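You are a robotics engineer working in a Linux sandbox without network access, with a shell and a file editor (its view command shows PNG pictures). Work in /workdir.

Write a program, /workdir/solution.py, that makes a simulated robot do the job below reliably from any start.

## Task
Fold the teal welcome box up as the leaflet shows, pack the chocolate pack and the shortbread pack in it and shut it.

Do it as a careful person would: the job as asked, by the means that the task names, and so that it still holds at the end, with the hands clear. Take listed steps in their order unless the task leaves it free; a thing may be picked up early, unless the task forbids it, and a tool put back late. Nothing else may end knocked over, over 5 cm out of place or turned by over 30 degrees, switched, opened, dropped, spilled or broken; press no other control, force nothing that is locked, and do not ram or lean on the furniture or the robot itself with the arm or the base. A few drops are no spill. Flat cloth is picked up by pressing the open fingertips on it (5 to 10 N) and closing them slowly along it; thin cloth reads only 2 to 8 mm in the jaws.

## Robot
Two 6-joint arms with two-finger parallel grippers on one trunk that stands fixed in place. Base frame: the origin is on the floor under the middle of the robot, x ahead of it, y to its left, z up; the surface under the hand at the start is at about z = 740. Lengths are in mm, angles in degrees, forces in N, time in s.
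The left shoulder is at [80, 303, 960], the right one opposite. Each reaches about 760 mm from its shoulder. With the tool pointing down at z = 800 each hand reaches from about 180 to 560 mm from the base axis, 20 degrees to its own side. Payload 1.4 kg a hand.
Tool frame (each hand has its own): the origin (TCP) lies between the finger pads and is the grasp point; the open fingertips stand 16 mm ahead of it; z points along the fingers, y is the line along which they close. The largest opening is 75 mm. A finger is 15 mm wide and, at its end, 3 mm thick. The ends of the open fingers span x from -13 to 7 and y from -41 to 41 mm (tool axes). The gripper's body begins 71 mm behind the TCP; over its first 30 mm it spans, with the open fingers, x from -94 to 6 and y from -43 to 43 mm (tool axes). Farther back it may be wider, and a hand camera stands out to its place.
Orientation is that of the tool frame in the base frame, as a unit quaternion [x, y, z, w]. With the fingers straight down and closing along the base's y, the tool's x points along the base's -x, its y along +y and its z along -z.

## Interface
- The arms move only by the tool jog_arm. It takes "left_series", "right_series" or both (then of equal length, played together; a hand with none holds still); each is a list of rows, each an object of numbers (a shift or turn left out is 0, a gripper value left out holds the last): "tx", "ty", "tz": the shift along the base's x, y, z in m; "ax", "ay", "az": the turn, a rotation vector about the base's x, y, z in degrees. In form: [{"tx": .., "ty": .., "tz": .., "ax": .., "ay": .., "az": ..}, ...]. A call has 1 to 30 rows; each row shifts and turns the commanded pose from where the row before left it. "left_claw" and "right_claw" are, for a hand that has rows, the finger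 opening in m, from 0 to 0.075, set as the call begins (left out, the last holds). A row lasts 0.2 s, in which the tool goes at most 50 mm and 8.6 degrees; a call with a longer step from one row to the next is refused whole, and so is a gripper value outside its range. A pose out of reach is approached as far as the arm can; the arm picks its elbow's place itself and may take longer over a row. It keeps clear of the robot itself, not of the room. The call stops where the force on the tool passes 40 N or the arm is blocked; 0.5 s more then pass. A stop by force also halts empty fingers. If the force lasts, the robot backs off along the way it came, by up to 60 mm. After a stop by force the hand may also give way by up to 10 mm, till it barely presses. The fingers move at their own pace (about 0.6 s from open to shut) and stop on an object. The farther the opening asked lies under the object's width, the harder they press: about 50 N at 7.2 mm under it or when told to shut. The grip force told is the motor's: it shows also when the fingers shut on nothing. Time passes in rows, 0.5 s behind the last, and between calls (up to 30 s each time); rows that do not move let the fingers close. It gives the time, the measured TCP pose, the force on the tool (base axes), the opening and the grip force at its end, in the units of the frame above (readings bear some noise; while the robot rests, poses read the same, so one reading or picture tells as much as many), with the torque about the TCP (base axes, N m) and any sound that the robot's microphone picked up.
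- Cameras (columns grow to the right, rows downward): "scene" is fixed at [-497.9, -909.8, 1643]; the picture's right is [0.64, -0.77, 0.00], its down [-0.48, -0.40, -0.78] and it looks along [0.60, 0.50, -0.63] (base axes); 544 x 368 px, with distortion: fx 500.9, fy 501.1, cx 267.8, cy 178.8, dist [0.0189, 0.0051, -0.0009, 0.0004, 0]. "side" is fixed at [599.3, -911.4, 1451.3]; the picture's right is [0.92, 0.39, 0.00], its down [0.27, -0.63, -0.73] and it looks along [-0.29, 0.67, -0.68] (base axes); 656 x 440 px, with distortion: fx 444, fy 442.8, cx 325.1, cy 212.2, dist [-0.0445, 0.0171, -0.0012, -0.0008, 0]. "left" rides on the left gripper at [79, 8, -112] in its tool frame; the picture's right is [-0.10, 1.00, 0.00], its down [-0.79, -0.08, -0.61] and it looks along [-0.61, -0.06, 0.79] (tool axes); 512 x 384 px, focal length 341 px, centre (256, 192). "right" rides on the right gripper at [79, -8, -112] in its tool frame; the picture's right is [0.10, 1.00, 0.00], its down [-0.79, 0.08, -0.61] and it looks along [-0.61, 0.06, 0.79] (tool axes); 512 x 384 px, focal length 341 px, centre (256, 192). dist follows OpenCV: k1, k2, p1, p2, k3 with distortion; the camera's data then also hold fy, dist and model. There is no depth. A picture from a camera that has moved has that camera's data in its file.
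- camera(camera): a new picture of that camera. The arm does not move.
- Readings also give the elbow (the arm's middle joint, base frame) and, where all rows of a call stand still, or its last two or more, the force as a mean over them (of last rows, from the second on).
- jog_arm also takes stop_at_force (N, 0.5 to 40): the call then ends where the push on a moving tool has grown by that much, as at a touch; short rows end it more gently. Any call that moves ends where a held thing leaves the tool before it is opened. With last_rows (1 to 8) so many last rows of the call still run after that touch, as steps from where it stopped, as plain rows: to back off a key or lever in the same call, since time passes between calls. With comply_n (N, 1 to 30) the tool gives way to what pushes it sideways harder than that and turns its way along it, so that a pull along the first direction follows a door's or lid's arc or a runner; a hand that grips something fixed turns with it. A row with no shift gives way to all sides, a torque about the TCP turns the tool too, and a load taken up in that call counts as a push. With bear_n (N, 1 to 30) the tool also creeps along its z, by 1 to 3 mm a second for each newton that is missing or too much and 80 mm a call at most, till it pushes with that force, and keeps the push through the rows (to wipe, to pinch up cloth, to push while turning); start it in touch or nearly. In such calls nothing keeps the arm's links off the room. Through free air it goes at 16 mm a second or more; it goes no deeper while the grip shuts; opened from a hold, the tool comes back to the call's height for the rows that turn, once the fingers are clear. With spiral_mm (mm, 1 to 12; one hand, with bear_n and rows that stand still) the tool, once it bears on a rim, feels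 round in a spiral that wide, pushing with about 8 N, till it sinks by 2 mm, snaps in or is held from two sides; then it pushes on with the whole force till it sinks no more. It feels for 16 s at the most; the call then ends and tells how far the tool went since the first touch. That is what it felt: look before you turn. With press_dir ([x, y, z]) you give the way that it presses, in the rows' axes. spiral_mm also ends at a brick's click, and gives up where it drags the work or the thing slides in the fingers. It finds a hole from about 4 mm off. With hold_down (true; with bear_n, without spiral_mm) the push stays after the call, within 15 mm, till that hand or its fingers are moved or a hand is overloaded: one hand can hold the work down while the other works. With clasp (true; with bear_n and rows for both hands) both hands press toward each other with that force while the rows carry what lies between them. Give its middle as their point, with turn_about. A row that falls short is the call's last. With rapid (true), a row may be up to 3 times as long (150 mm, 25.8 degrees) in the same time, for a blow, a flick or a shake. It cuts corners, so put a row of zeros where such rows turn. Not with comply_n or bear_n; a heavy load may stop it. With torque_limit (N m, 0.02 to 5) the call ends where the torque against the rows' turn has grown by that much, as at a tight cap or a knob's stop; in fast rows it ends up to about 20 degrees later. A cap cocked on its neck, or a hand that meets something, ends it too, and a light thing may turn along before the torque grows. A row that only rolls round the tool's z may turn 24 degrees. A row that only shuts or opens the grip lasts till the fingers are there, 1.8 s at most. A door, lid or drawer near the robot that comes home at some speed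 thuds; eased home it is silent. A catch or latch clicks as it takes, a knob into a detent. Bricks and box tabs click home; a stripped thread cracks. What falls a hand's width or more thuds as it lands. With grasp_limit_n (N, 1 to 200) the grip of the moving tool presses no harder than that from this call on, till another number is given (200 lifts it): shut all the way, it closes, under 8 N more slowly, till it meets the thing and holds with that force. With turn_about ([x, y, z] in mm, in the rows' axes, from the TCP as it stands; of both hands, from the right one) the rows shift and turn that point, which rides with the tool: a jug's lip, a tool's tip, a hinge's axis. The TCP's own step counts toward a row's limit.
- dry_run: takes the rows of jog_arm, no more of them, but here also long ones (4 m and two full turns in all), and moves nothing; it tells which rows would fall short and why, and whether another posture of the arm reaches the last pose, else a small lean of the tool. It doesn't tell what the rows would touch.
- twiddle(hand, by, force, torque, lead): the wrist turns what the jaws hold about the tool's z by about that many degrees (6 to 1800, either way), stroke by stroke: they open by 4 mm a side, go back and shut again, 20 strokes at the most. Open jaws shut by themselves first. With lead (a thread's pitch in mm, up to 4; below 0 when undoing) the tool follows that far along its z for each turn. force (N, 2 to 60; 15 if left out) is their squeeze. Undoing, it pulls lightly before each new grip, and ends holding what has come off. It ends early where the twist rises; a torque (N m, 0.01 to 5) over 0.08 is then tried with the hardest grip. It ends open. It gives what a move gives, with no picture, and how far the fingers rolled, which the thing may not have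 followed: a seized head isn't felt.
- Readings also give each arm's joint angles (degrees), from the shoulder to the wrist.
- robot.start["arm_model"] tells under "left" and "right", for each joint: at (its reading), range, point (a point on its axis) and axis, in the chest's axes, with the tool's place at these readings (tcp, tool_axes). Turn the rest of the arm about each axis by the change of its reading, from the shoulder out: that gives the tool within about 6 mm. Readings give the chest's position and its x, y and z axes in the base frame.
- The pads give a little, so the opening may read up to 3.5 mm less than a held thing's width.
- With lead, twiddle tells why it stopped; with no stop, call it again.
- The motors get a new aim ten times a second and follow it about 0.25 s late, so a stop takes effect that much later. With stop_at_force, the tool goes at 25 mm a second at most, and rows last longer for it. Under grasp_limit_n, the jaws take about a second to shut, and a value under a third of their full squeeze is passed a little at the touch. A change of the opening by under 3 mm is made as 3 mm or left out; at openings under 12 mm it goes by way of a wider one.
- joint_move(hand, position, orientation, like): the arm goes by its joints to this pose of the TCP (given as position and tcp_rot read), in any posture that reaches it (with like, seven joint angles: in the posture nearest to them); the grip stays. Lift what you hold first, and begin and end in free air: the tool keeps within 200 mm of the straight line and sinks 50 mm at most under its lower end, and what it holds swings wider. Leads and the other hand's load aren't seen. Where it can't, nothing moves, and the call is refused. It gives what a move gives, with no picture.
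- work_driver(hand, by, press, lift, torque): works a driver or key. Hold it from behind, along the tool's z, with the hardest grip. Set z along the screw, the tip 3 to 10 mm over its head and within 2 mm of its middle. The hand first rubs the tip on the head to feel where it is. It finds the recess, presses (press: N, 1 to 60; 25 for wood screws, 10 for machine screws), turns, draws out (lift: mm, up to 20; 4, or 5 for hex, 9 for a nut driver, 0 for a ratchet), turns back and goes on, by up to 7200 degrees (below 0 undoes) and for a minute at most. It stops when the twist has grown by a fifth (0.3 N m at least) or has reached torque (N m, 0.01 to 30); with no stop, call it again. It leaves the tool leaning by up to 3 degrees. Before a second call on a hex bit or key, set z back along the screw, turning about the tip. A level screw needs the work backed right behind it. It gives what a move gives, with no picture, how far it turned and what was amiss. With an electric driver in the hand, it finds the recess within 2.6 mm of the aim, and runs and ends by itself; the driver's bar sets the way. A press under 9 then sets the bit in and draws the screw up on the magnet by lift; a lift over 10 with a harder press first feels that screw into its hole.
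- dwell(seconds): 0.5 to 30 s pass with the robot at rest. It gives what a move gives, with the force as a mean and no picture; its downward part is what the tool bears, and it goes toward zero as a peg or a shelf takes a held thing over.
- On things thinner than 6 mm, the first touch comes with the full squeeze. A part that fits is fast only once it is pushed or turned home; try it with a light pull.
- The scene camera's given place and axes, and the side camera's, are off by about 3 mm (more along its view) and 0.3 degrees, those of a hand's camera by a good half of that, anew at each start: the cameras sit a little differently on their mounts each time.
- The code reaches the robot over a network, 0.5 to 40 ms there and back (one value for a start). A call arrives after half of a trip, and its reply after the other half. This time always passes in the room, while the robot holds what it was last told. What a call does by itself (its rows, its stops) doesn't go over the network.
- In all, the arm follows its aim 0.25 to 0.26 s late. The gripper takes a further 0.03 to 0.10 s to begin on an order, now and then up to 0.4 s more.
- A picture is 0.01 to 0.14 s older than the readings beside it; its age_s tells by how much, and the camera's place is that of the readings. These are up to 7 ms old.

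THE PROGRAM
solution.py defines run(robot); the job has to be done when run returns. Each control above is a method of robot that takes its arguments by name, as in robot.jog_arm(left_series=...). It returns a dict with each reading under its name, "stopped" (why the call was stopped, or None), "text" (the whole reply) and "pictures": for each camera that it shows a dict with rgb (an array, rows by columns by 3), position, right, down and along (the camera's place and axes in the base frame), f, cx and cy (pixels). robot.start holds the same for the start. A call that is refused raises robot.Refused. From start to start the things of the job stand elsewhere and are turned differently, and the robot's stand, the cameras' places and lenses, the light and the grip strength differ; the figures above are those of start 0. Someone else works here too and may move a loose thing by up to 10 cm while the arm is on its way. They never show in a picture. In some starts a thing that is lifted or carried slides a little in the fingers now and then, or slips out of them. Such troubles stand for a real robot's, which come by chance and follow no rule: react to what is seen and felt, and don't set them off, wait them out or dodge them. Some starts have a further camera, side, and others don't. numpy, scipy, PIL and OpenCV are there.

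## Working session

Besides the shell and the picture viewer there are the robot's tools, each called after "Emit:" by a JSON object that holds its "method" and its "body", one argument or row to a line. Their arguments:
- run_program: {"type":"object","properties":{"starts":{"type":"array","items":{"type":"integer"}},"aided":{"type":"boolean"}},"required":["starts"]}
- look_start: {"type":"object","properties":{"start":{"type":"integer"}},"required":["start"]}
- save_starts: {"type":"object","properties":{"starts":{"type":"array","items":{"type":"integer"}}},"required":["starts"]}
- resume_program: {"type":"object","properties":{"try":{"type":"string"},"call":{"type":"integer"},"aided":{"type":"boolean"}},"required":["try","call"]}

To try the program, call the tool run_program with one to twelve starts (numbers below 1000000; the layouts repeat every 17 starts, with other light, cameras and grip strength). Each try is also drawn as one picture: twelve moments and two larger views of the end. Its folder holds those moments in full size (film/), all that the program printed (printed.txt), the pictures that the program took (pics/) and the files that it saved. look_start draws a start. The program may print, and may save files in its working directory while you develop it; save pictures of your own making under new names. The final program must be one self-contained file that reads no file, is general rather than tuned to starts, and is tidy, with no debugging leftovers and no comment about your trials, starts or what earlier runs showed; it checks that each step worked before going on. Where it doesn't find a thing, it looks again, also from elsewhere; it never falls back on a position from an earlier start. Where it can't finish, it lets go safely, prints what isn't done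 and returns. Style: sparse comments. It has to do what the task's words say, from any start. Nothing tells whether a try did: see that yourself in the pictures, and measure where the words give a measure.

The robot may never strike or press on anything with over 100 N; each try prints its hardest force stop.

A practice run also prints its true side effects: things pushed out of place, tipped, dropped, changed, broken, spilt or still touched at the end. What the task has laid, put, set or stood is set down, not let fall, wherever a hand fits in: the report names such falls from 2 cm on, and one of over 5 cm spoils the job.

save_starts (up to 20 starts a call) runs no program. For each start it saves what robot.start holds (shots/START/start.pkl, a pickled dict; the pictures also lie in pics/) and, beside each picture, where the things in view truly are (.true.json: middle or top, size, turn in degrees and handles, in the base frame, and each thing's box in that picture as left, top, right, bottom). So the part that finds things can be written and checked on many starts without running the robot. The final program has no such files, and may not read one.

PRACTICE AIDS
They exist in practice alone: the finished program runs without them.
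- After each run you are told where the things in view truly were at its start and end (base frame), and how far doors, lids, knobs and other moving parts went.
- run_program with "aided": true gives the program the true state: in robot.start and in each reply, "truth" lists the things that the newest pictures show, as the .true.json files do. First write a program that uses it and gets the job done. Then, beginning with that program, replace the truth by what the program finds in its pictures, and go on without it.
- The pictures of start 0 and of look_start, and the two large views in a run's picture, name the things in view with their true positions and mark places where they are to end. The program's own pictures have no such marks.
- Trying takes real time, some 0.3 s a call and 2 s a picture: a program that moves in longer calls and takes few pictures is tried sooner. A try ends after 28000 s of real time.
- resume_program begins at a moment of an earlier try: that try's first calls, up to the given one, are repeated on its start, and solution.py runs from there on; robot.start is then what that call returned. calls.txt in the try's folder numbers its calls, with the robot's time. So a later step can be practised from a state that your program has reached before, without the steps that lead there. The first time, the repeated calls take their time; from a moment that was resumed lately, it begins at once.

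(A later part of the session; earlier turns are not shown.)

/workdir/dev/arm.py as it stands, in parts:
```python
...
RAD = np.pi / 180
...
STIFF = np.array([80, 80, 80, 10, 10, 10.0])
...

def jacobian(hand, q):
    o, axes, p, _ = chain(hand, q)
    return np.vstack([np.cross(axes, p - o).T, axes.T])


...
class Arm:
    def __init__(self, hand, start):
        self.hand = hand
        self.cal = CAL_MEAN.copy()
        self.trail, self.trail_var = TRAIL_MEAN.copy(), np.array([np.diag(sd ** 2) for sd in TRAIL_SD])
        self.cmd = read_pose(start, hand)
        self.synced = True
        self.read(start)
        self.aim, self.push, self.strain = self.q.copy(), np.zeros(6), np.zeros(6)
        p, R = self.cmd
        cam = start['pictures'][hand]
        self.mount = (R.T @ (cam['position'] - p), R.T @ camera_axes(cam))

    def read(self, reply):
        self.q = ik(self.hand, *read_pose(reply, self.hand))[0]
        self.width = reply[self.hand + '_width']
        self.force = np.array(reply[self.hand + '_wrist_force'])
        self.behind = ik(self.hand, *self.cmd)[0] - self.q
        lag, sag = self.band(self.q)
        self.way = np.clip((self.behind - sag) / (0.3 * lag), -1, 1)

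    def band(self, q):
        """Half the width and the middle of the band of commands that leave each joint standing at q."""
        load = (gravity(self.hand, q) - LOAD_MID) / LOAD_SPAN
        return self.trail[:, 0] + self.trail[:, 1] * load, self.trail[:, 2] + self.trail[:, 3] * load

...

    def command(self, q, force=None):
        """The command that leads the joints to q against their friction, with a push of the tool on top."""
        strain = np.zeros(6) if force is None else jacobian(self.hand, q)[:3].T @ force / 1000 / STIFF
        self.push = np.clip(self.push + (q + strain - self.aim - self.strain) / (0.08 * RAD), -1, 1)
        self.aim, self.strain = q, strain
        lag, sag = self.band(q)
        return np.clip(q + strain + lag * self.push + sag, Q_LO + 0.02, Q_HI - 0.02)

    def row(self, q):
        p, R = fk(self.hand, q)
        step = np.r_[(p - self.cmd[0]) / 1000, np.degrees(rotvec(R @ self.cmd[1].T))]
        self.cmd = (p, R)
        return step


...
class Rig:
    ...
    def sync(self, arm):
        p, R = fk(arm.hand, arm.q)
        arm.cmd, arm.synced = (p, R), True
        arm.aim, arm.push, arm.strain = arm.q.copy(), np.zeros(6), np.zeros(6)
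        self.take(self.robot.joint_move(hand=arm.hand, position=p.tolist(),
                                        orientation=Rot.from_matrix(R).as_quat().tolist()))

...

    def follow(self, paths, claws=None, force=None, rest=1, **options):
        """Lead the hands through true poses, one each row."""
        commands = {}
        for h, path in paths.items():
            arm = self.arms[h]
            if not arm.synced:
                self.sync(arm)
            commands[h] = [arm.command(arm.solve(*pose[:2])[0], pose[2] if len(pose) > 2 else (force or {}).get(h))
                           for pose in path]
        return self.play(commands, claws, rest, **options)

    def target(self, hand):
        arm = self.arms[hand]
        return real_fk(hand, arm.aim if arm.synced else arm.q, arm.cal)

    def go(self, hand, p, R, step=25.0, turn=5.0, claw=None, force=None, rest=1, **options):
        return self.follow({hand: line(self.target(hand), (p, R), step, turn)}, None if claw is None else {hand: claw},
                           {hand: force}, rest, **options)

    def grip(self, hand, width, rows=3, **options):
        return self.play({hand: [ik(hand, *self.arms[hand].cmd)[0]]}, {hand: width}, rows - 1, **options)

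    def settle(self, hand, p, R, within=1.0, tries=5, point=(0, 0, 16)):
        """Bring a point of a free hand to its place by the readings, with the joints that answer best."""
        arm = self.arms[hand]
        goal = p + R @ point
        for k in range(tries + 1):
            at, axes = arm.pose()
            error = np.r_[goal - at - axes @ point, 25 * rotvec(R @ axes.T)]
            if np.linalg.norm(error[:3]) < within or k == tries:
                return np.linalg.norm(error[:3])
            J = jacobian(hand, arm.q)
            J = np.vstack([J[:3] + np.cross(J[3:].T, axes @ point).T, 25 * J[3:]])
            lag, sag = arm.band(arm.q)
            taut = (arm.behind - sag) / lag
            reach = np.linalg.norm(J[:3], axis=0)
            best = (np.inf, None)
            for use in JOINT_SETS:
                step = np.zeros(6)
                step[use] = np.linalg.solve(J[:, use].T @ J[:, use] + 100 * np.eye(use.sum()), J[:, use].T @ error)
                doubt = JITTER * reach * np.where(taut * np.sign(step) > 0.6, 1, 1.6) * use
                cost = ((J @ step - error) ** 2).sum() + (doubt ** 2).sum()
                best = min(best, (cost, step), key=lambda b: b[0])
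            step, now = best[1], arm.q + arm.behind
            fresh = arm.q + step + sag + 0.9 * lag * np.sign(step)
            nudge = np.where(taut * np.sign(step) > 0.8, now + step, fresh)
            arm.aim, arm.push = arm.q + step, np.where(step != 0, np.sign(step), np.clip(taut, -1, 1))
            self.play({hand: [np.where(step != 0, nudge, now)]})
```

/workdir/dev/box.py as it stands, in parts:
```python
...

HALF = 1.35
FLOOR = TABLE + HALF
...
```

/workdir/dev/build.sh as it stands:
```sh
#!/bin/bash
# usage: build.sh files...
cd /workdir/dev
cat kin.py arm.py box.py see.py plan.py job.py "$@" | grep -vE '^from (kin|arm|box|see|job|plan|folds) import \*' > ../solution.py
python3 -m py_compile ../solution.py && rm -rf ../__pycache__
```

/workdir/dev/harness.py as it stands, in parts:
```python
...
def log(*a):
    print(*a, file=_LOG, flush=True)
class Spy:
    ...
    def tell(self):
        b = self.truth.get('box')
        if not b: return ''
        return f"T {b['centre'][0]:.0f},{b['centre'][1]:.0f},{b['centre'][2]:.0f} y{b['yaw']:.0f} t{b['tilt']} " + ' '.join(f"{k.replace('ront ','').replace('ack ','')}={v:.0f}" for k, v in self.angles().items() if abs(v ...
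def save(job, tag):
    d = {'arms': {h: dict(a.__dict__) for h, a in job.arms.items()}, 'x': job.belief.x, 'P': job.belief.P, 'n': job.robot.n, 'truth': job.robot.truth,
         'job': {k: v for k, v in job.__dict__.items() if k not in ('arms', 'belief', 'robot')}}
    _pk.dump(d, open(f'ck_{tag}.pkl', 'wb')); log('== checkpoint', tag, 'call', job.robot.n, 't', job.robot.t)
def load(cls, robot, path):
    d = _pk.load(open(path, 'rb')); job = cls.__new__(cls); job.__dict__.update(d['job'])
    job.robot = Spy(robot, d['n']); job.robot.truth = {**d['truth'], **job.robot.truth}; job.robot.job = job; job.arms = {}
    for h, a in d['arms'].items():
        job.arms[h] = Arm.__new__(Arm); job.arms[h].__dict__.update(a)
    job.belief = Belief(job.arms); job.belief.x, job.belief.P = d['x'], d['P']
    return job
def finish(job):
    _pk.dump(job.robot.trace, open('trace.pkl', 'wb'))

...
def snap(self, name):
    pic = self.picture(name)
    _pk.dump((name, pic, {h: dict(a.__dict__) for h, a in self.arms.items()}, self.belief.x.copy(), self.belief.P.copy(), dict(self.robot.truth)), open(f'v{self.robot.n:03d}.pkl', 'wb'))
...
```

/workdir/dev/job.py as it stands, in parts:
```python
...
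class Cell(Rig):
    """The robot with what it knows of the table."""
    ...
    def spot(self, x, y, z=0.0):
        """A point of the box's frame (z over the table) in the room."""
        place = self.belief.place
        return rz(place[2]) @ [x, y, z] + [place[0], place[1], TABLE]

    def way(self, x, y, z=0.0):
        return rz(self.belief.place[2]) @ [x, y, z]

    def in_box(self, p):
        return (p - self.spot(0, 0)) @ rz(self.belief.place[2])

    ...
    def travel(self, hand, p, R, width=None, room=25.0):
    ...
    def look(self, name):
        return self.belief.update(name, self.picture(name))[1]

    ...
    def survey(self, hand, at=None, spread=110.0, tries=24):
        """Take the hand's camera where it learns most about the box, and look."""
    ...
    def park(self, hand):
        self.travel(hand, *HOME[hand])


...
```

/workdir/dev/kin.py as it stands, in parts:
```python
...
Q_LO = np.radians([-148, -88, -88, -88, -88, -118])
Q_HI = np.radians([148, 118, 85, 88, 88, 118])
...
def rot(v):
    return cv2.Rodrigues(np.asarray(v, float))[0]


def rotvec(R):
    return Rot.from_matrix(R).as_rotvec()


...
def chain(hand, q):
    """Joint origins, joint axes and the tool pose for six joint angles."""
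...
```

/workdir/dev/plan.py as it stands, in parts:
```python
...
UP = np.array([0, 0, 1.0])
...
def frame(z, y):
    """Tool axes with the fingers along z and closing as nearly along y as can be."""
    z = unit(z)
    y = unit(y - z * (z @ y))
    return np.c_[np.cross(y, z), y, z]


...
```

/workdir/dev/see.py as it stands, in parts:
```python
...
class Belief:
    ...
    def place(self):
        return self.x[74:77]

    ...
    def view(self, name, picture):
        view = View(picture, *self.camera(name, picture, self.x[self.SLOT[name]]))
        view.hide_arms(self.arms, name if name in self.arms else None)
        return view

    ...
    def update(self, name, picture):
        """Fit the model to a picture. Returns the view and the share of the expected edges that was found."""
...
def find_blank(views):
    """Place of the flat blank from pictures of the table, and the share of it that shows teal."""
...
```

```bash
cd /workdir/runs; grep -v '^look' $(ls -d * | tail -1)/log.txt
```

```text
[[0.48, 1.48, 0.88, 0.97, 1.13, 0.91], [0.0, 0.45, 0.01, 0.05, 0.0, -0.0], [0.06, -0.4, 0.05, 0.06, -0.06, -0.08], [0.0, -0.34, -0.07, 0.31, -0.03, -0.0]]
[[0.39, 1.39, 0.91, 1.24, 1.25, 0.85], [0.0, 0.36, 0.01, 0.0, 0.0, 0.0], [0.05, -0.14, -0.01, -0.29, -0.03, 0.07], [0.0, -0.1, 0.06, -0.09, 0.06, -0.0]]
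== checkpoint cal call 28 t 63.7
[54.8  7.9  9.9] 2.312389390482991 [55.5 10.3  6.5]
hold 3 [58.   9.4  1.9] [-0.1  0.7  5.1]
   ! 37 jog_arm left hand out of reach, approached as far as the arm can: row 1 (row 1: the arm would meet the robot's body; short by 15.0 mm and 3.0 degrees)
hold 12 [58.8  9.3  1.7] [ 0.5 -1.7  7.2]
[-146.2   24.     8.3]
settle 0.61430496241844 [-144.8   24.9    5.5]
down [-141.9   27.8   -0.8] [-4.5 -2.1  6.2]
== checkpoint down call 41 t 84.4
in [-140.7   27.4    0.2] [11.1  2.3 -1.5] [ 0.9 -0.9  1.2  1.9  1.9  1. ] T 354,-43,741 y177 t0 
in [-138.5   27.5   -0.8] [ 9.9 -0.2  5.2] [1.3 2.4 2.  6.8 3.1 1.6] T 354,-43,741 y177 t0 
2 [-138.2   27.9   -0.5] [ 3.4 -1.1 -4.2] [ 1.3 -1.2 -0.1  7.   3.3  1.7] T 354,-43,741 y177 t0 
4 [-138.2   27.9   -0.4] [ 2.9 -1.3 -3.7] [ 1.3 -1.3 -0.1  7.2  2.3  1.7] T 354,-43,741 y177 t0 
7 [-138.8   27.9    0.7] [ 2.4 -1.4 -4.7] [ 1.3 -1.6  0.3  7.2  0.8  1.7] T 354,-43,741 y177 t0 side-=1
10 [-138.7   28.1    0.9] [ 7.2  0.4 -6.1] [ 1.3 -1.8  0.8  7.5  0.9  1.7] T 354,-44,741 y177 t0 side-=1
15 [-138.3   28.6    2.5] [13.9  2.3 -5. ] [ 1.3 -2.1  2.2  7.5  0.8  1.8] T 354,-44,741 y177 t0 side-=3
20 [-137.2   30.1    4.5] [14.   1.7 -4.7] [ 1.3 -2.   1.7  8.   0.9  1.8] T 353,-44,741 y176 t0 side-=5
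25 [-136.8   30.9    5.8] [14.8  3.1 -6.1] [ 1.4 -2.4  2.   8.   1.   1.8] T 353,-45,741 y176 t0 side-=7
35 [-121.6   35.3   15.6] [ 9.4  1.8 -3.5] [ 0.4 -2.  -0.2  2.2  0.1  0.7] T 353,-45,741 y176 t0 
45 [-120.8   31.3   23.8] [10.1  2.2 -3.8] [ 0.4 -2.4  0.8  0.9 -0.1  0.6] T 353,-45,741 y176 t0 
55 [-113.6   31.9   29.2] [11.8  2.1 -2.6] [ 0.5 -2.2  0.5 -0.5 -0.3  0.9] T 353,-45,741 y176 t0 
65 [-106.8   32.7   35.3] [10.9  2.4 -1.3] [ 0.6 -2.   0.7 -1.1 -0.5  0.8] T 353,-45,741 y176 t0 
push 0 [-93.7  28.4  28. ] [ 9.9  1.6 -2.5] [ 0.6 -2.   1.  -1.5 -0.7  0.9] T 353,-45,741 y176 t0 
  back [-131.3   23.7   30. ] T 353,-45,741 y176 t0 
push -10 [-97.4  28.2  31.7] [12.1  1.3 -2.3] [ 1.  -1.7  1.   0.7  0.1  0.9] T 353,-45,741 y176 t0 
  back [-133.9   23.3   30.1] T 353,-45,741 y176 t0 
push -20 [-100.    29.9   34.4] [13.4  0.4 -3.1] [ 1.6 -1.9  1.7  2.   1.1  1. ] T 353,-45,741 y176 t0 
  back [-131.2   23.9   32.4] T 353,-45,741 y176 t0 
push -30 [-101.5   29.9   39.2] [13.7 -0.1 -3.6] [ 2.  -1.7  2.   3.5  2.1  0.8] T 353,-45,741 y176 t0 
  back [-131.6   23.9   31.6] T 353,-45,741 y176 t0 
push -38 [-103.2   29.4   41.4] [15.8 -1.1 -3. ] [ 2.3 -1.8  2.1  5.3  2.8  0.8] T 353,-45,741 y176 t0 
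  back [-133.2   23.2   32.8] T 353,-45,741 y176 t0 
T 353,-45,741 y176 t0 
T 353,-45,741 y176 t0 
== checkpoint end call 69 t 144.5
```

```bash
cd /workdir/dev; sed -i 's/^HALF = 1.35/HALF = 1.5/' box.py; cat > xb.py <<'EOF'
def tipoff(R, side, w):
    ys = [side * w / 2] if side else [-3, 3]
    c = np.array([(x, y, 16) for x in (-5, 6) for y in ys])
    return c[(c @ R.T)[:, 2].argmin()]
def boot(robot):
    robot = Spy(robot); J = Cell(robot); robot.job = J; B = J.belief
    J.fixtures = np.array([(555 + .72 * z, y, 740 + z) for y in range(-400, 40, 15) for z in range(0, 270, 10)])
    pic = robot.start['pictures']['scene']
    B.place[:] = find_blank([B.view('scene', pic)])[0]; B.update('scene', pic)
    J.park('right')
    for h in ('left', 'right'):
        for k in range(6): J.survey(h)
        J.park(h)
    J.look('scene')
    save(J, 'cal')
    return J
EOF
cat > x4.py <<'EOF'
def run(robot):
    J = load(Cell, robot, '/workdir/runs/008_start10/ck_cal.pkl'); robot = J.robot
    h = 'right'; A = J.arms[h]
    def tip(o): p, R2 = A.pose(); return J.in_box(p + R2 @ o)
    out = J.way(-1, 0); axis = np.cross(out, UP)
    R0 = frame(-UP + np.tan(25 * RAD) * J.way(0, -1), -out); R0 = rot(axis * -2 * RAD) @ R0
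    xt = tipoff(R0, 1, 75)[0]
    def st(tag): log(tag, 'in', tip([xt, A.width / 2, 16]), 'out', tip([xt, -A.width / 2, 16]), 'w', A.width, robot.trace[-1][3][h + '_grip_force'], A.force, np.degrees(A.behind), robot.tell())
    def pose(r, z, roll, w=None):
        R = rot(axis * roll * RAD) @ R0
        return J.spot(-91.5 - r, 0, z) - R @ [xt, (w or A.width) / 2, 16], R
    J.travel(h, *pose(-21, 30, 0, 75), 75); J.go(h, *pose(-21, 9, 0), 10); J.settle(h, *pose(-21, 9, 0), .8); st('over')
    J.go(h, *pose(-21, 3, 0), 3, force=-4 * UP); st('down')
    J.go(h, *pose(-21, 3, 0), 3, force=-10 * UP); st('down')
    save(J, 'down')
    J.grip(h, 0, 4, grasp_limit_n=6); st('pinch')
    for roll in (3, 6, 9, 12, 16, 20, 25, 30):
        J.go(h, *pose(-21, 3, roll), 3, force=-10 * UP); st(roll)
    J.snap(h); J.snap('scene')
    J.grip(h, min(75, A.width + 12), 3, grasp_limit_n=200); st('open')
    robot.dwell(seconds=10); st('wait')
    J.go(h, *pose(-21, 60, 10)); st('up')
    save(J, 'end'); finish(J)
EOF
./build.sh harness.py xb.py x4.py
```

```text
(no output)
```

Emit:
{"method": "resume_program", "body": {
  "try": "008_start10",
  "call": 28,
  "aided": true
}}

```text
start 10: the program ran to its end; ended at 104 s after 19 calls; force stops 0; side effects: none; picture: runs/009_start10/film.png
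truly, at the start (base frame, mm): teal welcome box middle [354.0, -43.0, 741.0], turned 177.0 degrees; chocolate pack middle [479.0, 314.0, 749.0], turned 81.0 degrees; teal welcome box inside top [354.0, -45.0, 743.0], turned 177.0 degrees; shortbread pack middle [265.0, 203.0, 750.0], turned 0.0 degrees; teal welcome box right side middle [238.0, -37.0, 741.0], turned to 0.0 degrees (shut 90.0, open 0.0); teal welcome box inner wall middle [363.0, 118.0, 741.0], turned to 0.0 degrees (shut 90.0, open 0.0); teal welcome box right front ear middle [244.0, 70.0, 741.0], turned to -0.0 degrees (shut 90.0, open 0.0); teal welcome box wall top middle [362.0, 91.0, 741.0], turned to -0.0 degrees (shut 90.0, open 0.0); teal welcome box right back ear middle [232.0, -142.0, 741.0], turned to 0.0 degrees (shut 90.0, open 0.0); teal welcome box front wall middle [360.0, 63.0, 741.0], turned to -0.0 degrees (shut 90.0, open 0.0); teal welcome box back wall middle [348.0, -150.0, 741.0], turned to -0.0 degrees (shut 90.0, open 0.0); teal welcome box left side middle [470.0, -50.0, 741.0], turned to 0.0 degrees (shut 90.0, open 0.0); teal welcome box right lid wing middle [237.0, -248.0, 741.0], turned to 0.0 degrees (shut 90.0, open 0.0); teal welcome box left front ear middle [476.0, 57.0, 741.0], turned to -0.0 degrees (shut 90.0, open 0.0); teal welcome box left back ear middle [464.0, -155.0, 741.0], turned to 0.0 degrees (shut 90.0, open 0.0); teal welcome box lid middle [342.0, -250.0, 741.0], turned to 0.0 degrees (shut 90.0, open 0.0)
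truly, at the end (base frame, mm): teal welcome box middle [347.0, -45.0, 742.0], turned 177.0 degrees; chocolate pack middle [479.0, 314.0, 749.0], turned 81.0 degrees; teal welcome box inside top [347.0, -47.0, 743.0], turned 177.0 degrees; shortbread pack middle [265.0, 203.0, 750.0], turned 0.0 degrees; teal welcome box left side middle [463.0, -51.0, 742.0], turned to 0.1 degrees (shut 90.0, open 0.0); teal welcome box left front ear middle [468.0, 56.0, 742.0], turned to 0.0 degrees (shut 90.0, open 0.0); teal welcome box left back ear middle [457.0, -157.0, 742.0], turned to 0.2 degrees (shut 90.0, open 0.0); teal welcome box front wall middle [352.0, 61.0, 742.0], turned to 0.1 degrees (shut 90.0, open 0.0); teal welcome box back wall middle [341.0, -151.0, 741.0], turned to -0.0 degrees (shut 90.0, open 0.0); teal welcome box wall top middle [354.0, 89.0, 742.0], turned to -0.0 degrees (shut 90.0, open 0.0); teal welcome box inner wall middle [355.0, 116.0, 742.0], turned to 0.0 degrees (shut 90.0, open 0.0); teal welcome box right side middle [231.0, -39.0, 742.0], turned to 0.1 degrees (shut 90.0, open 0.0); teal welcome box left lid wing middle [441.0, -261.0, 742.0], turned to 0.1 degrees (shut 90.0, open 0.0); teal welcome box lid middle [336.0, -252.0, 741.0], turned to 0.0 degrees (shut 90.0, open 0.0); teal welcome box right front ear middle [236.0, 68.0, 742.0], turned to 0.1 degrees (shut 90.0, open 0.0); teal welcome box right back ear middle [225.0, -145.0, 742.0], turned to 0.7 degrees (shut 90.0, open 0.0)
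truly, parts that move: teal welcome box right side turns from 90 (shut) to 0 (open) degrees: 0 at the start, 0 to 0.1 on the way, 0.1 at the end; teal welcome box inner wall turns from 90 (shut) to 0 (open) degrees: 0 at the start, 0 to 0 on the way, 0 at the end; teal welcome box right front ear turns from 90 (shut) to 0 (open) degrees: -0 at the start, -0 to 0.1 on the way, 0.1 at the end; teal welcome box wall top turns from 90 (shut) to 0 (open) degrees: -0 at the start, -0 to -0 on the way, -0 at the end; teal welcome box right back ear turns from 90 (shut) to 0 (open) degrees: 0 at the start, 0 to 0.7 on the way, 0.7 at the end; teal welcome box front wall turns from 90 (shut) to 0 (open) degrees: -0 at the start, -0 to 0.2 on the way, 0.1 at the end; teal welcome box back wall turns from 90 (shut) to 0 (open) degrees: -0 at the start, -0 to 0.1 on the way, -0 at the end; teal welcome box left side turns from 90 (shut) to 0 (open) degrees: 0 at the start, 0 to 0.5 on the way, 0.1 at the end
```

```bash
cd /workdir/runs; grep -v '^look' $(ls -d * | tail -1)/log.txt
```

```text
over in [-70.3   0.2   8.4] out [-145.3    0.9    6.7] w 75.0 0.0 [ 0.9 -0.5  3.1] [-0.   1.9  0.3 -0.8 -1.1  0.6] T 354,-43,741 y177 t0 
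down in [-64.9   5.5   1.7] out [-139.7    6.5   -1.5] w 74.8 0.0 [-6.1 -2.6  7.9] [-0.5  3.3 -0.6 -1.   1.6 -1.5] T 353,-44,742 y177 t0 
down in [-66.    6.3   0.7] out [-140.7    6.8   -2.1] w 74.8 0.0 [ 2.5  1.9 14.3] [-0.4  5.   1.6  2.3 -1.8 -1.1] T 353,-44,742 y177 t0 
== checkpoint down call 33 t 73.8
pinch in [-69.8   6.6  -0.1] out [-138.8    7.    -2.5] w 69.1 3.8 [-1.  -0.4 14.5] [-0.3  5.   1.5  2.6 -1.9 -0.9] T 352,-44,741 y177 t0 
3 in [-76.8   6.1   2. ] out [-129.4    7.     2.7] w 52.6 0.1 [ 4.4 -0.4  6.8] [ 0.5  1.6  1.7  0.9 -2.2  0.3] T 351,-44,741 y177 t0 
6 in [-80.6   6.4   2.4] out [-108.4    6.8    4.2] w 27.9 0.0 [7.1 2.1 6.3] [ 0.5  1.5  1.9  1.3 -1.9  0.4] T 355,-44,741 y177 t0 
9 in [-84.3   6.7   2.6] out [-84.3   6.7   2.6] w 0.0 44.2 [6.  1.7 4.1] [ 0.5  1.2  2.3  1.9 -1.3  0.9] T 359,-44,741 y176 t0 
12 in [-83.3   6.5   2.8] out [-83.3   6.5   2.8] w 0.0 44.5 [9.2 3.6 2.9] [0.9 0.9 2.4 4.8 0.1 1.9] T 359,-44,741 y176 t0 
16 in [-80.    6.9   2.7] out [-80.    6.9   2.7] w 0.0 44.5 [8.6 1.4 3.7] [0.8 0.9 2.6 4.7 0.2 1.9] T 356,-44,741 y176 t0 
20 in [-78.2   6.7   2.4] out [-78.2   6.7   2.4] w 0.0 44.3 [7.2 2.5 2.9] [0.9 0.9 2.9 4.7 0.1 2. ] T 354,-45,741 y176 t0 
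25 in [-75.3   7.4   2.5] out [-75.3   7.4   2.5] w 0.0 44.5 [6.5 2.3 2.8] [0.9 1.2 2.3 5.6 0.2 0.4] T 352,-45,741 y177 t0 
30 in [-73.7   8.1   2.4] out [-73.7   8.1   2.4] w 0.0 44.7 [6.6 2.3 2.5] [0.9 1.3 2.2 6.  0.4 0.6] T 350,-45,741 y177 t0 
open in [-71.9   7.6   2.8] out [-81.9   7.7   8.4] w 11.4 0.0 [6.8 2.3 3.5] [0.9 1.5 2.2 6.7 1.1 0.8] T 348,-45,741 y177 t0 
wait in [-71.9   7.6   2.8] out [-81.9   7.7   8.4] w 11.4 0.1 [6.8 2.3 3.5] [0.9 1.5 2.2 6.7 1.1 0.8] T 347,-45,741 y177 t0 
up in [-73.3  -1.5  62.1] out [-85.2  -1.6  64. ] w 12.1 0.0 [-8.8 -3.5  0.2] [-0.1  1.6 -1.2  1.8  1.  -0.3] T 347,-45,742 y177 t0 
== checkpoint end call 47 t 104.4
```

```bash
cd /workdir/dev; python3 - <<'EOF'
s=open('arm.py').read()
old=s[s.index('    def command(self'):s.index('    def row(self')]
new='''    def command(self, q, force=None, point=(0, 0, 16)):
        """The command that leads the joints to q against their friction, with a push of the tool's point on top."""
        self.push = np.clip(self.push + (q - self.aim) / (0.08 * RAD), -1, 1)
        self.aim = q
        strain = np.zeros(6)
        if force is not None:
            strain = jacobian(self.hand, q, point)[:3].T @ force / 1000 / STIFF
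            if force[2] < -2:
                self.push[1] = 1
        lag, sag = self.band(q)
        return np.clip(q + strain + lag * self.push + sag, Q_LO + 0.02, Q_HI - 0.02)

'''
s=s.replace(old,new)
s=s.replace('''def jacobian(hand, q):
    o, axes, p, _ = chain(hand, q)
    return np.vstack([np.cross(axes, p - o).T, axes.T])''','''def jacobian(hand, q, point=(0, 0, 0)):
    o, axes, p, R = chain(hand, q)
    return np.vstack([np.cross(axes, p + R @ point - o).T, axes.T])''')
s=s.replace('''            J = jacobian(hand, arm.q)
            J = np.vstack([J[:3] + np.cross(J[3:].T, axes @ point).T, 25 * J[3:]])
''','''            J = jacobian(hand, arm.q, point) * np.repeat([1, lever], 3)[:, None]
''')
s=s.replace('25 * rotvec(R @ axes.T)]','lever * rotvec(R @ axes.T)]').replace('tries=5, point=(0, 0, 16)):','tries=5, point=(0, 0, 16), lever=25):')
s=s.replace('''            if np.linalg.norm(error[:3]) < within or k == tries:
                return np.linalg.norm(error[:3])''','''            if np.linalg.norm(error) < within or k == tries:
                return np.linalg.norm(error)''')
s=s.replace("self.aim, self.push, self.strain = self.q.copy(), np.zeros(6), np.zeros(6)","self.aim, self.push = self.q.copy(), np.zeros(6)")
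s=s.replace("arm.aim, arm.push, arm.strain = arm.q.copy(), np.zeros(6), np.zeros(6)","arm.aim, arm.push = arm.q.copy(), np.zeros(6)")
s=s.replace('''    def follow(self, paths, claws=None, force=None, rest=1, **options):''','''    def follow(self, paths, claws=None, force=None, rest=1, point=(0, 0, 16), **options):''')
s=s.replace('''pose[2] if len(pose) > 2 else (force or {}).get(h))''','''pose[2] if len(pose) > 2 else (force or {}).get(h), point)''')
open('arm.py','w').write(s)
EOF
cat > x4.py <<'EOF'
def run(robot):
    J = load(Cell, robot, '/workdir/runs/008_start10/ck_cal.pkl'); robot = J.robot
    h = 'right'; A = J.arms[h]
    def tip(o): p, R2 = A.pose(); return J.in_box(p + R2 @ o)
    out = J.way(-1, 0); axis = np.cross(out, UP)
    R0 = frame(-UP + np.tan(25 * RAD) * J.way(0, -1), -out); R0 = rot(axis * -1.8 * RAD) @ R0
    xt = tipoff(R0, 1, 75)[0]
    inner = lambda: np.array([xt, A.width / 2, 16])
    def st(tag): log(tag, 'in', tip(inner()), 'out', tip([xt, -A.width / 2, 16]), 'w', A.width, robot.trace[-1][3][h + '_grip_force'], A.force, np.degrees(A.behind), robot.tell())
    def pose(r, z, roll, w=None):
        R = rot(axis * roll * RAD) @ R0
        return J.spot(-91.5 - r, 0, z) - R @ [xt, (w or A.width) / 2, 16], R
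    J.travel(h, *pose(-22, 30, 0, 75), 75); J.go(h, *pose(-22, 8, 0), 10); log(J.settle(h, *pose(-22, 8, 0), 1.2, lever=75)); st('over')
    p, R = J.target(h)
    J.go(h, p - 7 * UP, R, 3); st('touch')
    for f in (6, 13):
        J.go(h, p - 5 * UP, R, 3, force=-f * UP, point=inner()); st('press')
    save(J, 'down')
    J.grip(h, 67, 2); st('pinch')
    for roll, close in ((3, 0), (6, 0), (9, 0), (12, 3), (16, 0), (20, 3), (25, 3), (30, 3)):
        r = -91.5 - tip(inner())[0]
        J.go(h, *pose(r, 3, roll), 3, force=-13 * UP, point=inner(), claw=A.width - 1 - close if close else None); st(roll)
    J.snap(h); J.snap('scene')
    J.grip(h, min(75, A.width + 15), 3); st('open')
    robot.dwell(seconds=10); st('wait')
    J.go(h, *pose(-21, 60, 10)); st('up')
    save(J, 'end'); finish(J)
EOF
./build.sh harness.py xb.py x4.py
```

```text
(no output)
```

Emit:
{"method": "resume_program", "body": {
  "try": "008_start10",
  "call": 28,
  "aided": true
}}

```text
start 10: the program ran to its end; ended at 102 s after 24 calls; force stops 0; side effects: none; picture: runs/010_start10/film.png
truly, at the start (base frame, mm): teal welcome box middle [354.0, -43.0, 741.0], turned 177.0 degrees; chocolate pack middle [479.0, 314.0, 749.0], turned 81.0 degrees; teal welcome box inside top [354.0, -45.0, 743.0], turned 177.0 degrees; shortbread pack middle [265.0, 203.0, 750.0], turned 0.0 degrees; teal welcome box right side middle [238.0, -37.0, 741.0], turned to 0.0 degrees (shut 90.0, open 0.0); teal welcome box inner wall middle [363.0, 118.0, 741.0], turned to 0.0 degrees (shut 90.0, open 0.0); teal welcome box right front ear middle [244.0, 70.0, 741.0], turned to -0.0 degrees (shut 90.0, open 0.0); teal welcome box wall top middle [362.0, 91.0, 741.0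], turned to -0.0 degrees (shut 90.0, open 0.0); teal welcome box right back ear middle [232.0, -142.0, 741.0], turned to 0.0 degrees (shut 90.0, open 0.0); teal welcome box front wall middle [360.0, 63.0, 741.0], turned to -0.0 degrees (shut 90.0, open 0.0); teal welcome box back wall middle [348.0, -150.0, 741.0], turned to -0.0 degrees (shut 90.0, open 0.0); teal welcome box left side middle [470.0, -50.0, 741.0], turned to 0.0 degrees (shut 90.0, open 0.0); teal welcome box right lid wing middle [237.0, -248.0, 741.0], turned to 0.0 degrees (shut 90.0, open 0.0); teal welcome box left front ear middle [476.0, 57.0, 741.0], turned to -0.0 degrees (shut 90.0, open 0.0); teal welcome box left back ear middle [464.0, -155.0, 741.0], turned to 0.0 degrees (shut 90.0, open 0.0); teal welcome box lid middle [342.0, -250.0, 741.0], turned to 0.0 degrees (shut 90.0, open 0.0)
truly, at the end (base frame, mm): teal welcome box middle [352.0, -45.0, 742.0], turned 177.0 degrees; chocolate pack middle [479.0, 314.0, 749.0], turned 81.0 degrees; teal welcome box inside top [352.0, -47.0, 743.0], turned 177.0 degrees; shortbread pack middle [265.0, 203.0, 750.0], turned 0.0 degrees; teal welcome box left side middle [468.0, -51.0, 742.0], turned to 0.1 degrees (shut 90.0, open 0.0); teal welcome box left front ear middle [474.0, 56.0, 742.0], turned to 0.0 degrees (shut 90.0, open 0.0); teal welcome box left back ear middle [462.0, -157.0, 742.0], turned to 0.1 degrees (shut 90.0, open 0.0); teal welcome box front wall middle [358.0, 61.0, 742.0], turned to 0.1 degrees (shut 90.0, open 0.0); teal welcome box back wall middle [346.0, -151.0, 742.0], turned to -0.0 degrees (shut 90.0, open 0.0); teal welcome box wall top middle [359.0, 89.0, 742.0], turned to -0.0 degrees (shut 90.0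, open 0.0); teal welcome box inner wall middle [361.0, 116.0, 742.0], turned to -0.0 degrees (shut 90.0, open 0.0); teal welcome box left lid wing middle [446.0, -261.0, 742.0], turned to 0.2 degrees (shut 90.0, open 0.0); teal welcome box right side middle [236.0, -39.0, 742.0], turned to -0.0 degrees (shut 90.0, open 0.0); leaflet middle [665.0, -184.0, 873.0], turned -92.0 degrees; teal welcome box lid middle [341.0, -252.0, 741.0], turned to 0.0 degrees (shut 90.0, open 0.0); teal welcome box right front ear middle [242.0, 69.0, 742.0], turned to 0.0 degrees (shut 90.0, open 0.0)
truly, parts that move: teal welcome box right side turns from 90 (shut) to 0 (open) degrees: 0 at the start, 0 to 0 on the way, -0 at the end; teal welcome box inner wall turns from 90 (shut) to 0 (open) degrees: 0 at the start, 0 to 0 on the way, -0 at the end; teal welcome box right front ear turns from 90 (shut) to 0 (open) degrees: -0 at the start, -0 to 0.1 on the way, 0 at the end; teal welcome box wall top turns from 90 (shut) to 0 (open) degrees: -0 at the start, -0 to -0 on the way, -0 at the end; teal welcome box right back ear turns from 90 (shut) to 0 (open) degrees: 0 at the start, 0 to 0.2 on the way, 0.2 at the end; teal welcome box front wall turns from 90 (shut) to 0 (open) degrees: -0 at the start, -0 to 0.2 on the way, 0.1 at the end; teal welcome box back wall turns from 90 (shut) to 0 (open) degrees: -0 at the start, -0 to 0.1 on the way, -0 at the end; teal welcome box left side turns from 90 (shut) to 0 (open) degrees: 0 at the start, 0 to 11.2 on the way, 0.1 at the end
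```

```bash
cd /workdir/runs; grep -v '^look' $(ls -d * | tail -1)/log.txt
```

```text
2.0853351931121153
over in [-70.2   0.8   6.8] out [-145.2    1.3    4.5] w 75.0 0.0 [-2.6  0.9  4.2] [-0.4  1.9 -0.1 -0.2  1.6 -1.2] T 354,-43,741 y177 t0 
touch in [-68.7  -0.2   2.4] out [-143.7    0.1   -0.1] w 75.0 0.0 [-0.6  0.8  5. ] [-0.3  2.   0.4 -1.3  1.  -0.9] T 354,-43,741 y177 t0 
press in [-68.8  -0.2   1.4] out [-143.8   -0.    -1.1] w 75.0 0.1 [-9.1 -3.   8.5] [-0.3  3.4  0.4  1.4 -1.  -1.6] T 354,-43,741 y177 t0 
press in [-68.8   0.6  -0.3] out [-143.5    0.6   -2.7] w 74.8 0.1 [-8.  -2.8 15.1] [-0.4  5.3  1.6  1.5 -3.1 -2.2] T 354,-44,741 y177 t0 
== checkpoint down call 38 t 78.5
pinch in [-73.1   0.8  -0.1] out [-141.     0.6   -2.2] w 68.0 6.6 [-5.7 -2.1 14.6] [-0.3  5.2  1.9  1.2 -3.2 -1.9] T 354,-44,741 y177 t0 
3 in [-72.2   0.8  -0.3] out [-140.2    0.7   -0.4] w 68.0 6.3 [ 7.1  0.9 17.1] [ 0.7  4.3  3.8 -0.9 -6.2  0. ] T 354,-44,741 y177 t0 side-=2
6 in [-72.8   0.6  -0.2] out [-140.4    0.4    3.8] w 67.8 5.2 [ 6.4  0.8 18.2] [ 0.6  4.4  3.8  0.1 -5.5  0.3] T 354,-44,741 y177 t0 side-=7
9 in [-72.8   0.5  -0.1] out [-139.9    0.4    7.4] w 67.5 4.5 [ 6.7  0.9 16.4] [ 0.6  4.6  3.6  1.2 -5.1  0.3] T 354,-44,741 y177 t0 side-=11
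12 in [-74.8   0.9   0. ] out [-137.4    0.9   10.5] w 63.4 0.0 [ 4.3  1.  17.2] [ 0.6  4.6  3.6  2.1 -4.4  0.3] T 353,-44,741 y177 t0 
16 in [-74.5   0.9   0.2] out [-136.2    1.1   14.8] w 63.4 0.1 [ 3.3  1.  19.1] [ 0.6  4.7  3.6  3.3 -3.8  0.5] T 353,-44,741 y177 t0 
20 in [-74.9   1.1   0.2] out [-131.2    1.4   17.6] w 59.0 0.1 [ 2.3  0.6 19.5] [ 0.4  4.6  3.8  4.  -2.8 -0.4] T 354,-44,741 y177 t0 
25 in [-75.    1.2   0.3] out [-125.4    1.4   21.2] w 54.6 0.1 [ 2.2  0.1 19.3] [ 0.2  4.8  3.6  5.7 -1.5 -0.7] T 354,-44,741 y177 t0 
30 in [-74.9   1.6   0.2] out [-119.2    1.6   23.3] w 49.9 0.0 [ 1.4  0.9 18.3] [ 0.2  4.8  3.6  7.  -0.8 -0.2] T 355,-44,741 y177 t0 
open in [-74.5   2.1  -0.1] out [-130.5    2.2   31.3] w 64.2 0.1 [ 1.2  1.5 16.9] [0.1 4.9 3.4 8.1 0.3 0.2] T 355,-44,741 y177 t0 
wait in [-74.5   2.1  -0.1] out [-130.5    2.2   31.3] w 64.2 0.0 [ 1.2  1.5 16.9] [0.1 4.9 3.4 8.1 0.3 0.2] T 355,-44,741 y177 t0 
up in [-71.7  -2.2  60.4] out [-135.8   -2.    70.6] w 64.9 0.1 [-7.6 -2.5  1. ] [-0.4  1.7 -1.6  2.2  1.3 -0.3] T 352,-45,742 y177 t0 
== checkpoint end call 52 t 101.7
```

```bash
cd /workdir/dev; cat > x4.py <<'EOF'
def run(robot):
    J = load(Cell, robot, '/workdir/runs/010_start10/ck_down.pkl'); robot = J.robot
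    h = 'right'; A = J.arms[h]
    def tip(o): p, R2 = A.pose(); return J.in_box(p + R2 @ o)
    out = J.way(-1, 0); axis = np.cross(out, UP)
    R0 = frame(-UP + np.tan(25 * RAD) * J.way(0, -1), -out); R0 = rot(axis * -1.8 * RAD) @ R0
    xt = tipoff(R0, 1, 75)[0]
    inner = lambda: np.array([xt, A.width / 2, 16])
    def st(tag): log(tag, 'in', tip(inner()), 'out', tip([xt, -A.width / 2, 16]), 'w', A.width, robot.trace[-1][3][h + '_grip_force'], A.force, robot.tell())
    def pose(r, z, roll, w=None):
        R = rot(axis * roll * RAD) @ R0
        return J.spot(-91.5 - r, 0, z) - R @ [xt, (w or A.width) / 2, 16], R
    w = 68
    J.grip(h, w, 2); st('pinch')
    for roll in (2, 6, 10, 14, 18, 22, 26, 30, 35, 40):
        r = -91.5 - tip(inner())[0]
        J.go(h, *pose(r, 3, roll), 3, force=-13 * UP, point=inner()); st(roll)
        if robot.trace[-1][3][h + '_grip_force'] < 11:
            w -= 3.1; J.grip(h, w, 2); st(' close')
    J.snap(h); J.snap('scene')
    save(J, 'held')
    J.grip(h, 75, 3); st('open')
    robot.dwell(seconds=10); st('wait')
    J.go(h, *pose(-21, 60, 30)); st('up')
    save(J, 'end'); finish(J)
EOF
./build.sh harness.py xb.py x4.py
```

```text
(no output)
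```

Emit:
{"method": "resume_program", "body": {
  "try": "010_start10",
  "call": 38,
  "aided": true
}}

```text
start 10: the program ran to its end; ended at 113 s after 26 calls; force stops 0; side effects: none; picture: runs/011_start10/film.png
truly, at the start (base frame, mm): teal welcome box middle [354.0, -43.0, 741.0], turned 177.0 degrees; chocolate pack middle [479.0, 314.0, 749.0], turned 81.0 degrees; teal welcome box inside top [354.0, -45.0, 743.0], turned 177.0 degrees; shortbread pack middle [265.0, 203.0, 750.0], turned 0.0 degrees; teal welcome box right side middle [238.0, -37.0, 741.0], turned to 0.0 degrees (shut 90.0, open 0.0); teal welcome box inner wall middle [363.0, 118.0, 741.0], turned to 0.0 degrees (shut 90.0, open 0.0); teal welcome box right front ear middle [244.0, 70.0, 741.0], turned to -0.0 degrees (shut 90.0, open 0.0); teal welcome box wall top middle [362.0, 91.0, 741.0], turned to -0.0 degrees (shut 90.0, open 0.0); teal welcome box right back ear middle [232.0, -142.0, 741.0], turned to 0.0 degrees (shut 90.0, open 0.0); teal welcome box front wall middle [360.0, 63.0, 741.0], turned to -0.0 degrees (shut 90.0, open 0.0); teal welcome box back wall middle [348.0, -150.0, 741.0], turned to -0.0 degrees (shut 90.0, open 0.0); teal welcome box left side middle [470.0, -50.0, 741.0], turned to 0.0 degrees (shut 90.0, open 0.0); teal welcome box right lid wing middle [237.0, -248.0, 741.0], turned to 0.0 degrees (shut 90.0, open 0.0); teal welcome box left front ear middle [476.0, 57.0, 741.0], turned to -0.0 degrees (shut 90.0, open 0.0); teal welcome box left back ear middle [464.0, -155.0, 741.0], turned to 0.0 degrees (shut 90.0, open 0.0); teal welcome box lid middle [342.0, -250.0, 741.0], turned to 0.0 degrees (shut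 90.0, open 0.0)
truly, at the end (base frame, mm): teal welcome box middle [347.0, -47.0, 742.0], turned 177.0 degrees; chocolate pack middle [479.0, 314.0, 749.0], turned 81.0 degrees; teal welcome box inside top [347.0, -49.0, 743.0], turned 177.0 degrees; shortbread pack middle [265.0, 203.0, 750.0], turned 0.0 degrees; teal welcome box left side middle [463.0, -53.0, 742.0], turned to 0.2 degrees (shut 90.0, open 0.0); teal welcome box left front ear middle [468.0, 54.0, 742.0], turned to 0.0 degrees (shut 90.0, open 0.0); teal welcome box left back ear middle [457.0, -159.0, 742.0], turned to 0.1 degrees (shut 90.0, open 0.0); teal welcome box front wall middle [353.0, 59.0, 742.0], turned to 0.3 degrees (shut 90.0, open 0.0); teal welcome box back wall middle [341.0, -153.0, 742.0], turned to -0.0 degrees (shut 90.0, open 0.0); teal welcome box wall top middle [354.0, 87.0, 742.0], turned to -0.0 degrees (shut 90.0, open 0.0); teal welcome box inner wall middle [356.0, 114.0, 742.0], turned to -0.0 degrees (shut 90.0, open 0.0); teal welcome box left lid wing middle [441.0, -263.0, 742.0], turned to 0.0 degrees (shut 90.0, open 0.0); teal welcome box right side middle [231.0, -41.0, 742.0], turned to 0.0 degrees (shut 90.0, open 0.0); leaflet middle [665.0, -184.0, 873.0], turned -92.0 degrees; teal welcome box lid middle [336.0, -254.0, 741.0], turned to 0.0 degrees (shut 90.0, open 0.0); teal welcome box right front ear middle [237.0, 67.0, 742.0], turned to 0.2 degrees (shut 90.0, open 0.0)
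truly, parts that move: teal welcome box right side turns from 90 (shut) to 0 (open) degrees: 0 at the start, 0 to 0 on the way, 0 at the end; teal welcome box inner wall turns from 90 (shut) to 0 (open) degrees: 0 at the start, 0 to 0 on the way, -0 at the end; teal welcome box right front ear turns from 90 (shut) to 0 (open) degrees: -0 at the start, -0 to 0.3 on the way, 0.2 at the end; teal welcome box wall top turns from 90 (shut) to 0 (open) degrees: -0 at the start, -0 to -0 on the way, -0 at the end; teal welcome box right back ear turns from 90 (shut) to 0 (open) degrees: 0 at the start, 0 to 0.2 on the way, 0.2 at the end; teal welcome box front wall turns from 90 (shut) to 0 (open) degrees: -0 at the start, -0 to 0.4 on the way, 0.3 at the end; teal welcome box back wall turns from 90 (shut) to 0 (open) degrees: -0 at the start, -0 to 0.1 on the way, -0 at the end; teal welcome box left side turns from 90 (shut) to 0 (open) degrees: 0 at the start, 0 to 11.5 on the way, 0.2 at the end
```

```bash
cd /workdir/runs; grep -v '^look' $(ls -d * | tail -1)/log.txt
```

```text
pinch in [-72.5   1.1  -0.2] out [-141.4    0.9   -2.4] w 68.9 6.1 [-5.9 -2.1 14.8] T 354,-44,741 y177 t0 
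2 in [-71.9   0.8  -0.6] out [-140.8    0.7   -1.9] w 68.9 6.1 [ 6.7  0.6 17.9] T 354,-44,741 y177 t0 
 close in [-74.4   0.9  -0.5] out [-140.4    1.1   -1.2] w 66.0 5.9 [ 5.6 -0.4 17. ] T 354,-44,741 y177 t0 side-=2
6 in [-74.7   0.7  -0.2] out [-140.4    0.8    3.6] w 65.8 4.9 [ 6.6  0.6 16.8] T 354,-44,741 y177 t0 side-=7
 close in [-77.5   1.1  -0.1] out [-139.9    1.2    4. ] w 62.5 4.6 [ 4.5 -0.1 16.9] T 353,-44,741 y177 t0 side-=8
10 in [-76.9   0.9  -0.2] out [-138.9    1.3    7.7] w 62.5 3.9 [ 4.2  0.  17.8] T 353,-44,741 y177 t0 side-=12
 close in [-79.8   1.    0.1] out [-137.6    1.7    7.7] w 58.3 0.1 [ 4.5  0.2 18.9] T 353,-44,741 y177 t0 
14 in [-79.7   1.2  -0.2] out [-136.6    1.6   11.4] w 58.1 0.1 [ 2.9  0.5 18.8] T 353,-44,741 y177 t0 
 close in [-80.    1.4  -0. ] out [-133.9    1.8   10.9] w 55.0 0.0 [ 3.2  0.2 17.2] T 353,-44,741 y177 t0 
18 in [-79.4   1.3   0.1] out [-132.2    1.8   14.8] w 54.8 0.0 [ 3.2  0.1 18. ] T 353,-44,741 y177 t0 
 close in [-80.5   1.7   0.1] out [-130.1    2.3   13.9] w 51.5 0.0 [ 2.6  0.  17.8] T 353,-44,741 y177 t0 
22 in [-79.6   1.5  -0.1] out [-128.2    2.2   16.8] w 51.5 0.0 [ 1.6  0.4 18.3] T 353,-44,741 y177 t0 
 close in [-80.5   1.4   0.2] out [-125.8    1.9   16.1] w 48.0 0.0 [ 2.1  0.8 19. ] T 354,-44,741 y177 t0 
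26 in [-79.8   1.6  -0.2] out [-123.7    1.9   19. ] w 48.0 0.0 [ 0.6  0.4 18.7] T 354,-44,741 y177 t0 
 close in [-79.9   1.6  -0.2] out [-123.8    1.9   19.1] w 48.0 0.0 [ 1.1  0.2 18.9] T 354,-44,741 y177 t0 
30 in [-79.1   1.8  -0.2] out [-121.2    2.2   22.2] w 47.7 0.1 [ 0.4 -0.4 18.5] T 354,-44,741 y177 t0 
 close in [-80.1   2.    0.1] out [-117.3    2.1   19.9] w 42.2 0.1 [ 0.8  0.7 15.1] T 355,-44,741 y176 t0 
35 in [-79.6   3.1  -0.7] out [-114.7    3.1   22.4] w 42.0 0.1 [ 0.9  0.4 17.4] T 355,-44,741 y176 t0 
 close in [-80.4   3.4  -0.3] out [-112.5    3.3   20.9] w 38.5 0.3 [ 1.4  0.3 14.5] T 356,-44,741 y176 t0 
40 in [-79.2   3.3  -1.3] out [-109.5    3.3   22.4] w 38.5 0.0 [ 2.9 -0.2 15. ] T 356,-44,741 y176 t0 
 close in [-79.3   3.2  -1.3] out [-109.6    3.3   22.5] w 38.5 0.1 [ 1.3  1.1 14.4] T 356,-44,741 y176 t0 
== checkpoint held call 61 t 99.4
open in [-77.9   3.6  -2. ] out [-133.     5.    47.3] w 73.9 0.2 [ 0.7 -0.9 16.9] T 356,-44,741 y176 t0 
wait in [-77.9   3.6  -2. ] out [-133.     5.    47.3] w 73.9 0.1 [ 0.7 -0.9 16.9] T 356,-44,741 y176 t0 
up in [-71.4  -1.8  63.2] out [-136.8   -1.5  100. ] w 75.0 0.1 [-1.1  0.4 -3.8] T 347,-47,742 y177 t0 
== checkpoint end call 64 t 113.0
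```

```bash
cd /workdir/dev; cat > x4.py <<'EOF'
def run(robot):
    J = load(Cell, robot, '/workdir/runs/010_start10/ck_down.pkl'); robot = J.robot
    h = 'right'; A = J.arms[h]
    def tip(o): p, R2 = A.pose(); return J.in_box(p + R2 @ o)
    out = J.way(-1, 0); axis = np.cross(out, UP)
    R0 = frame(-UP + np.tan(25 * RAD) * J.way(0, -1), -out); R0 = rot(axis * -1.8 * RAD) @ R0
    xt = tipoff(R0, 1, 75)[0]
    inner = lambda: np.array([xt, A.width / 2, 16])
    def st(tag): log(tag, 'in', tip(inner()), 'out', tip([xt, -A.width / 2, 16]), 'w', A.width, robot.trace[-1][3][h + '_grip_force'], A.force, np.degrees(A.behind), robot.tell())
    def pose(r, z, roll, w=None):
        R = rot(axis * roll * RAD) @ R0
        return J.spot(-91.5 - r, 0, z) - R @ [xt, (w or A.width) / 2, 16], R
    w = 68
    J.grip(h, w, 2); st('pinch')
    F = -22 * UP - 5 * out
    for roll in (0, 2, 6, 10, 14, 18, 22, 26, 30):
        r = -91.5 - tip(inner())[0]
        J.go(h, *pose(r, 1, roll), 3, force=F, point=inner()); st(roll)
        if robot.trace[-1][3][h + '_grip_force'] < 11 and roll:
            w -= 3.1; J.grip(h, w, 2); st(' close')
            if robot.trace[-1][3][h + '_grip_force'] < 1: break
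    J.snap(h); J.snap('scene')
    save(J, 'held')
    J.grip(h, 75, 3); st('open')
    robot.dwell(seconds=10); st('wait')
    J.go(h, *pose(-21, 60, 30)); st('up')
    save(J, 'end'); finish(J)
EOF
./build.sh harness.py xb.py x4.py
```

```text
(no output)
```

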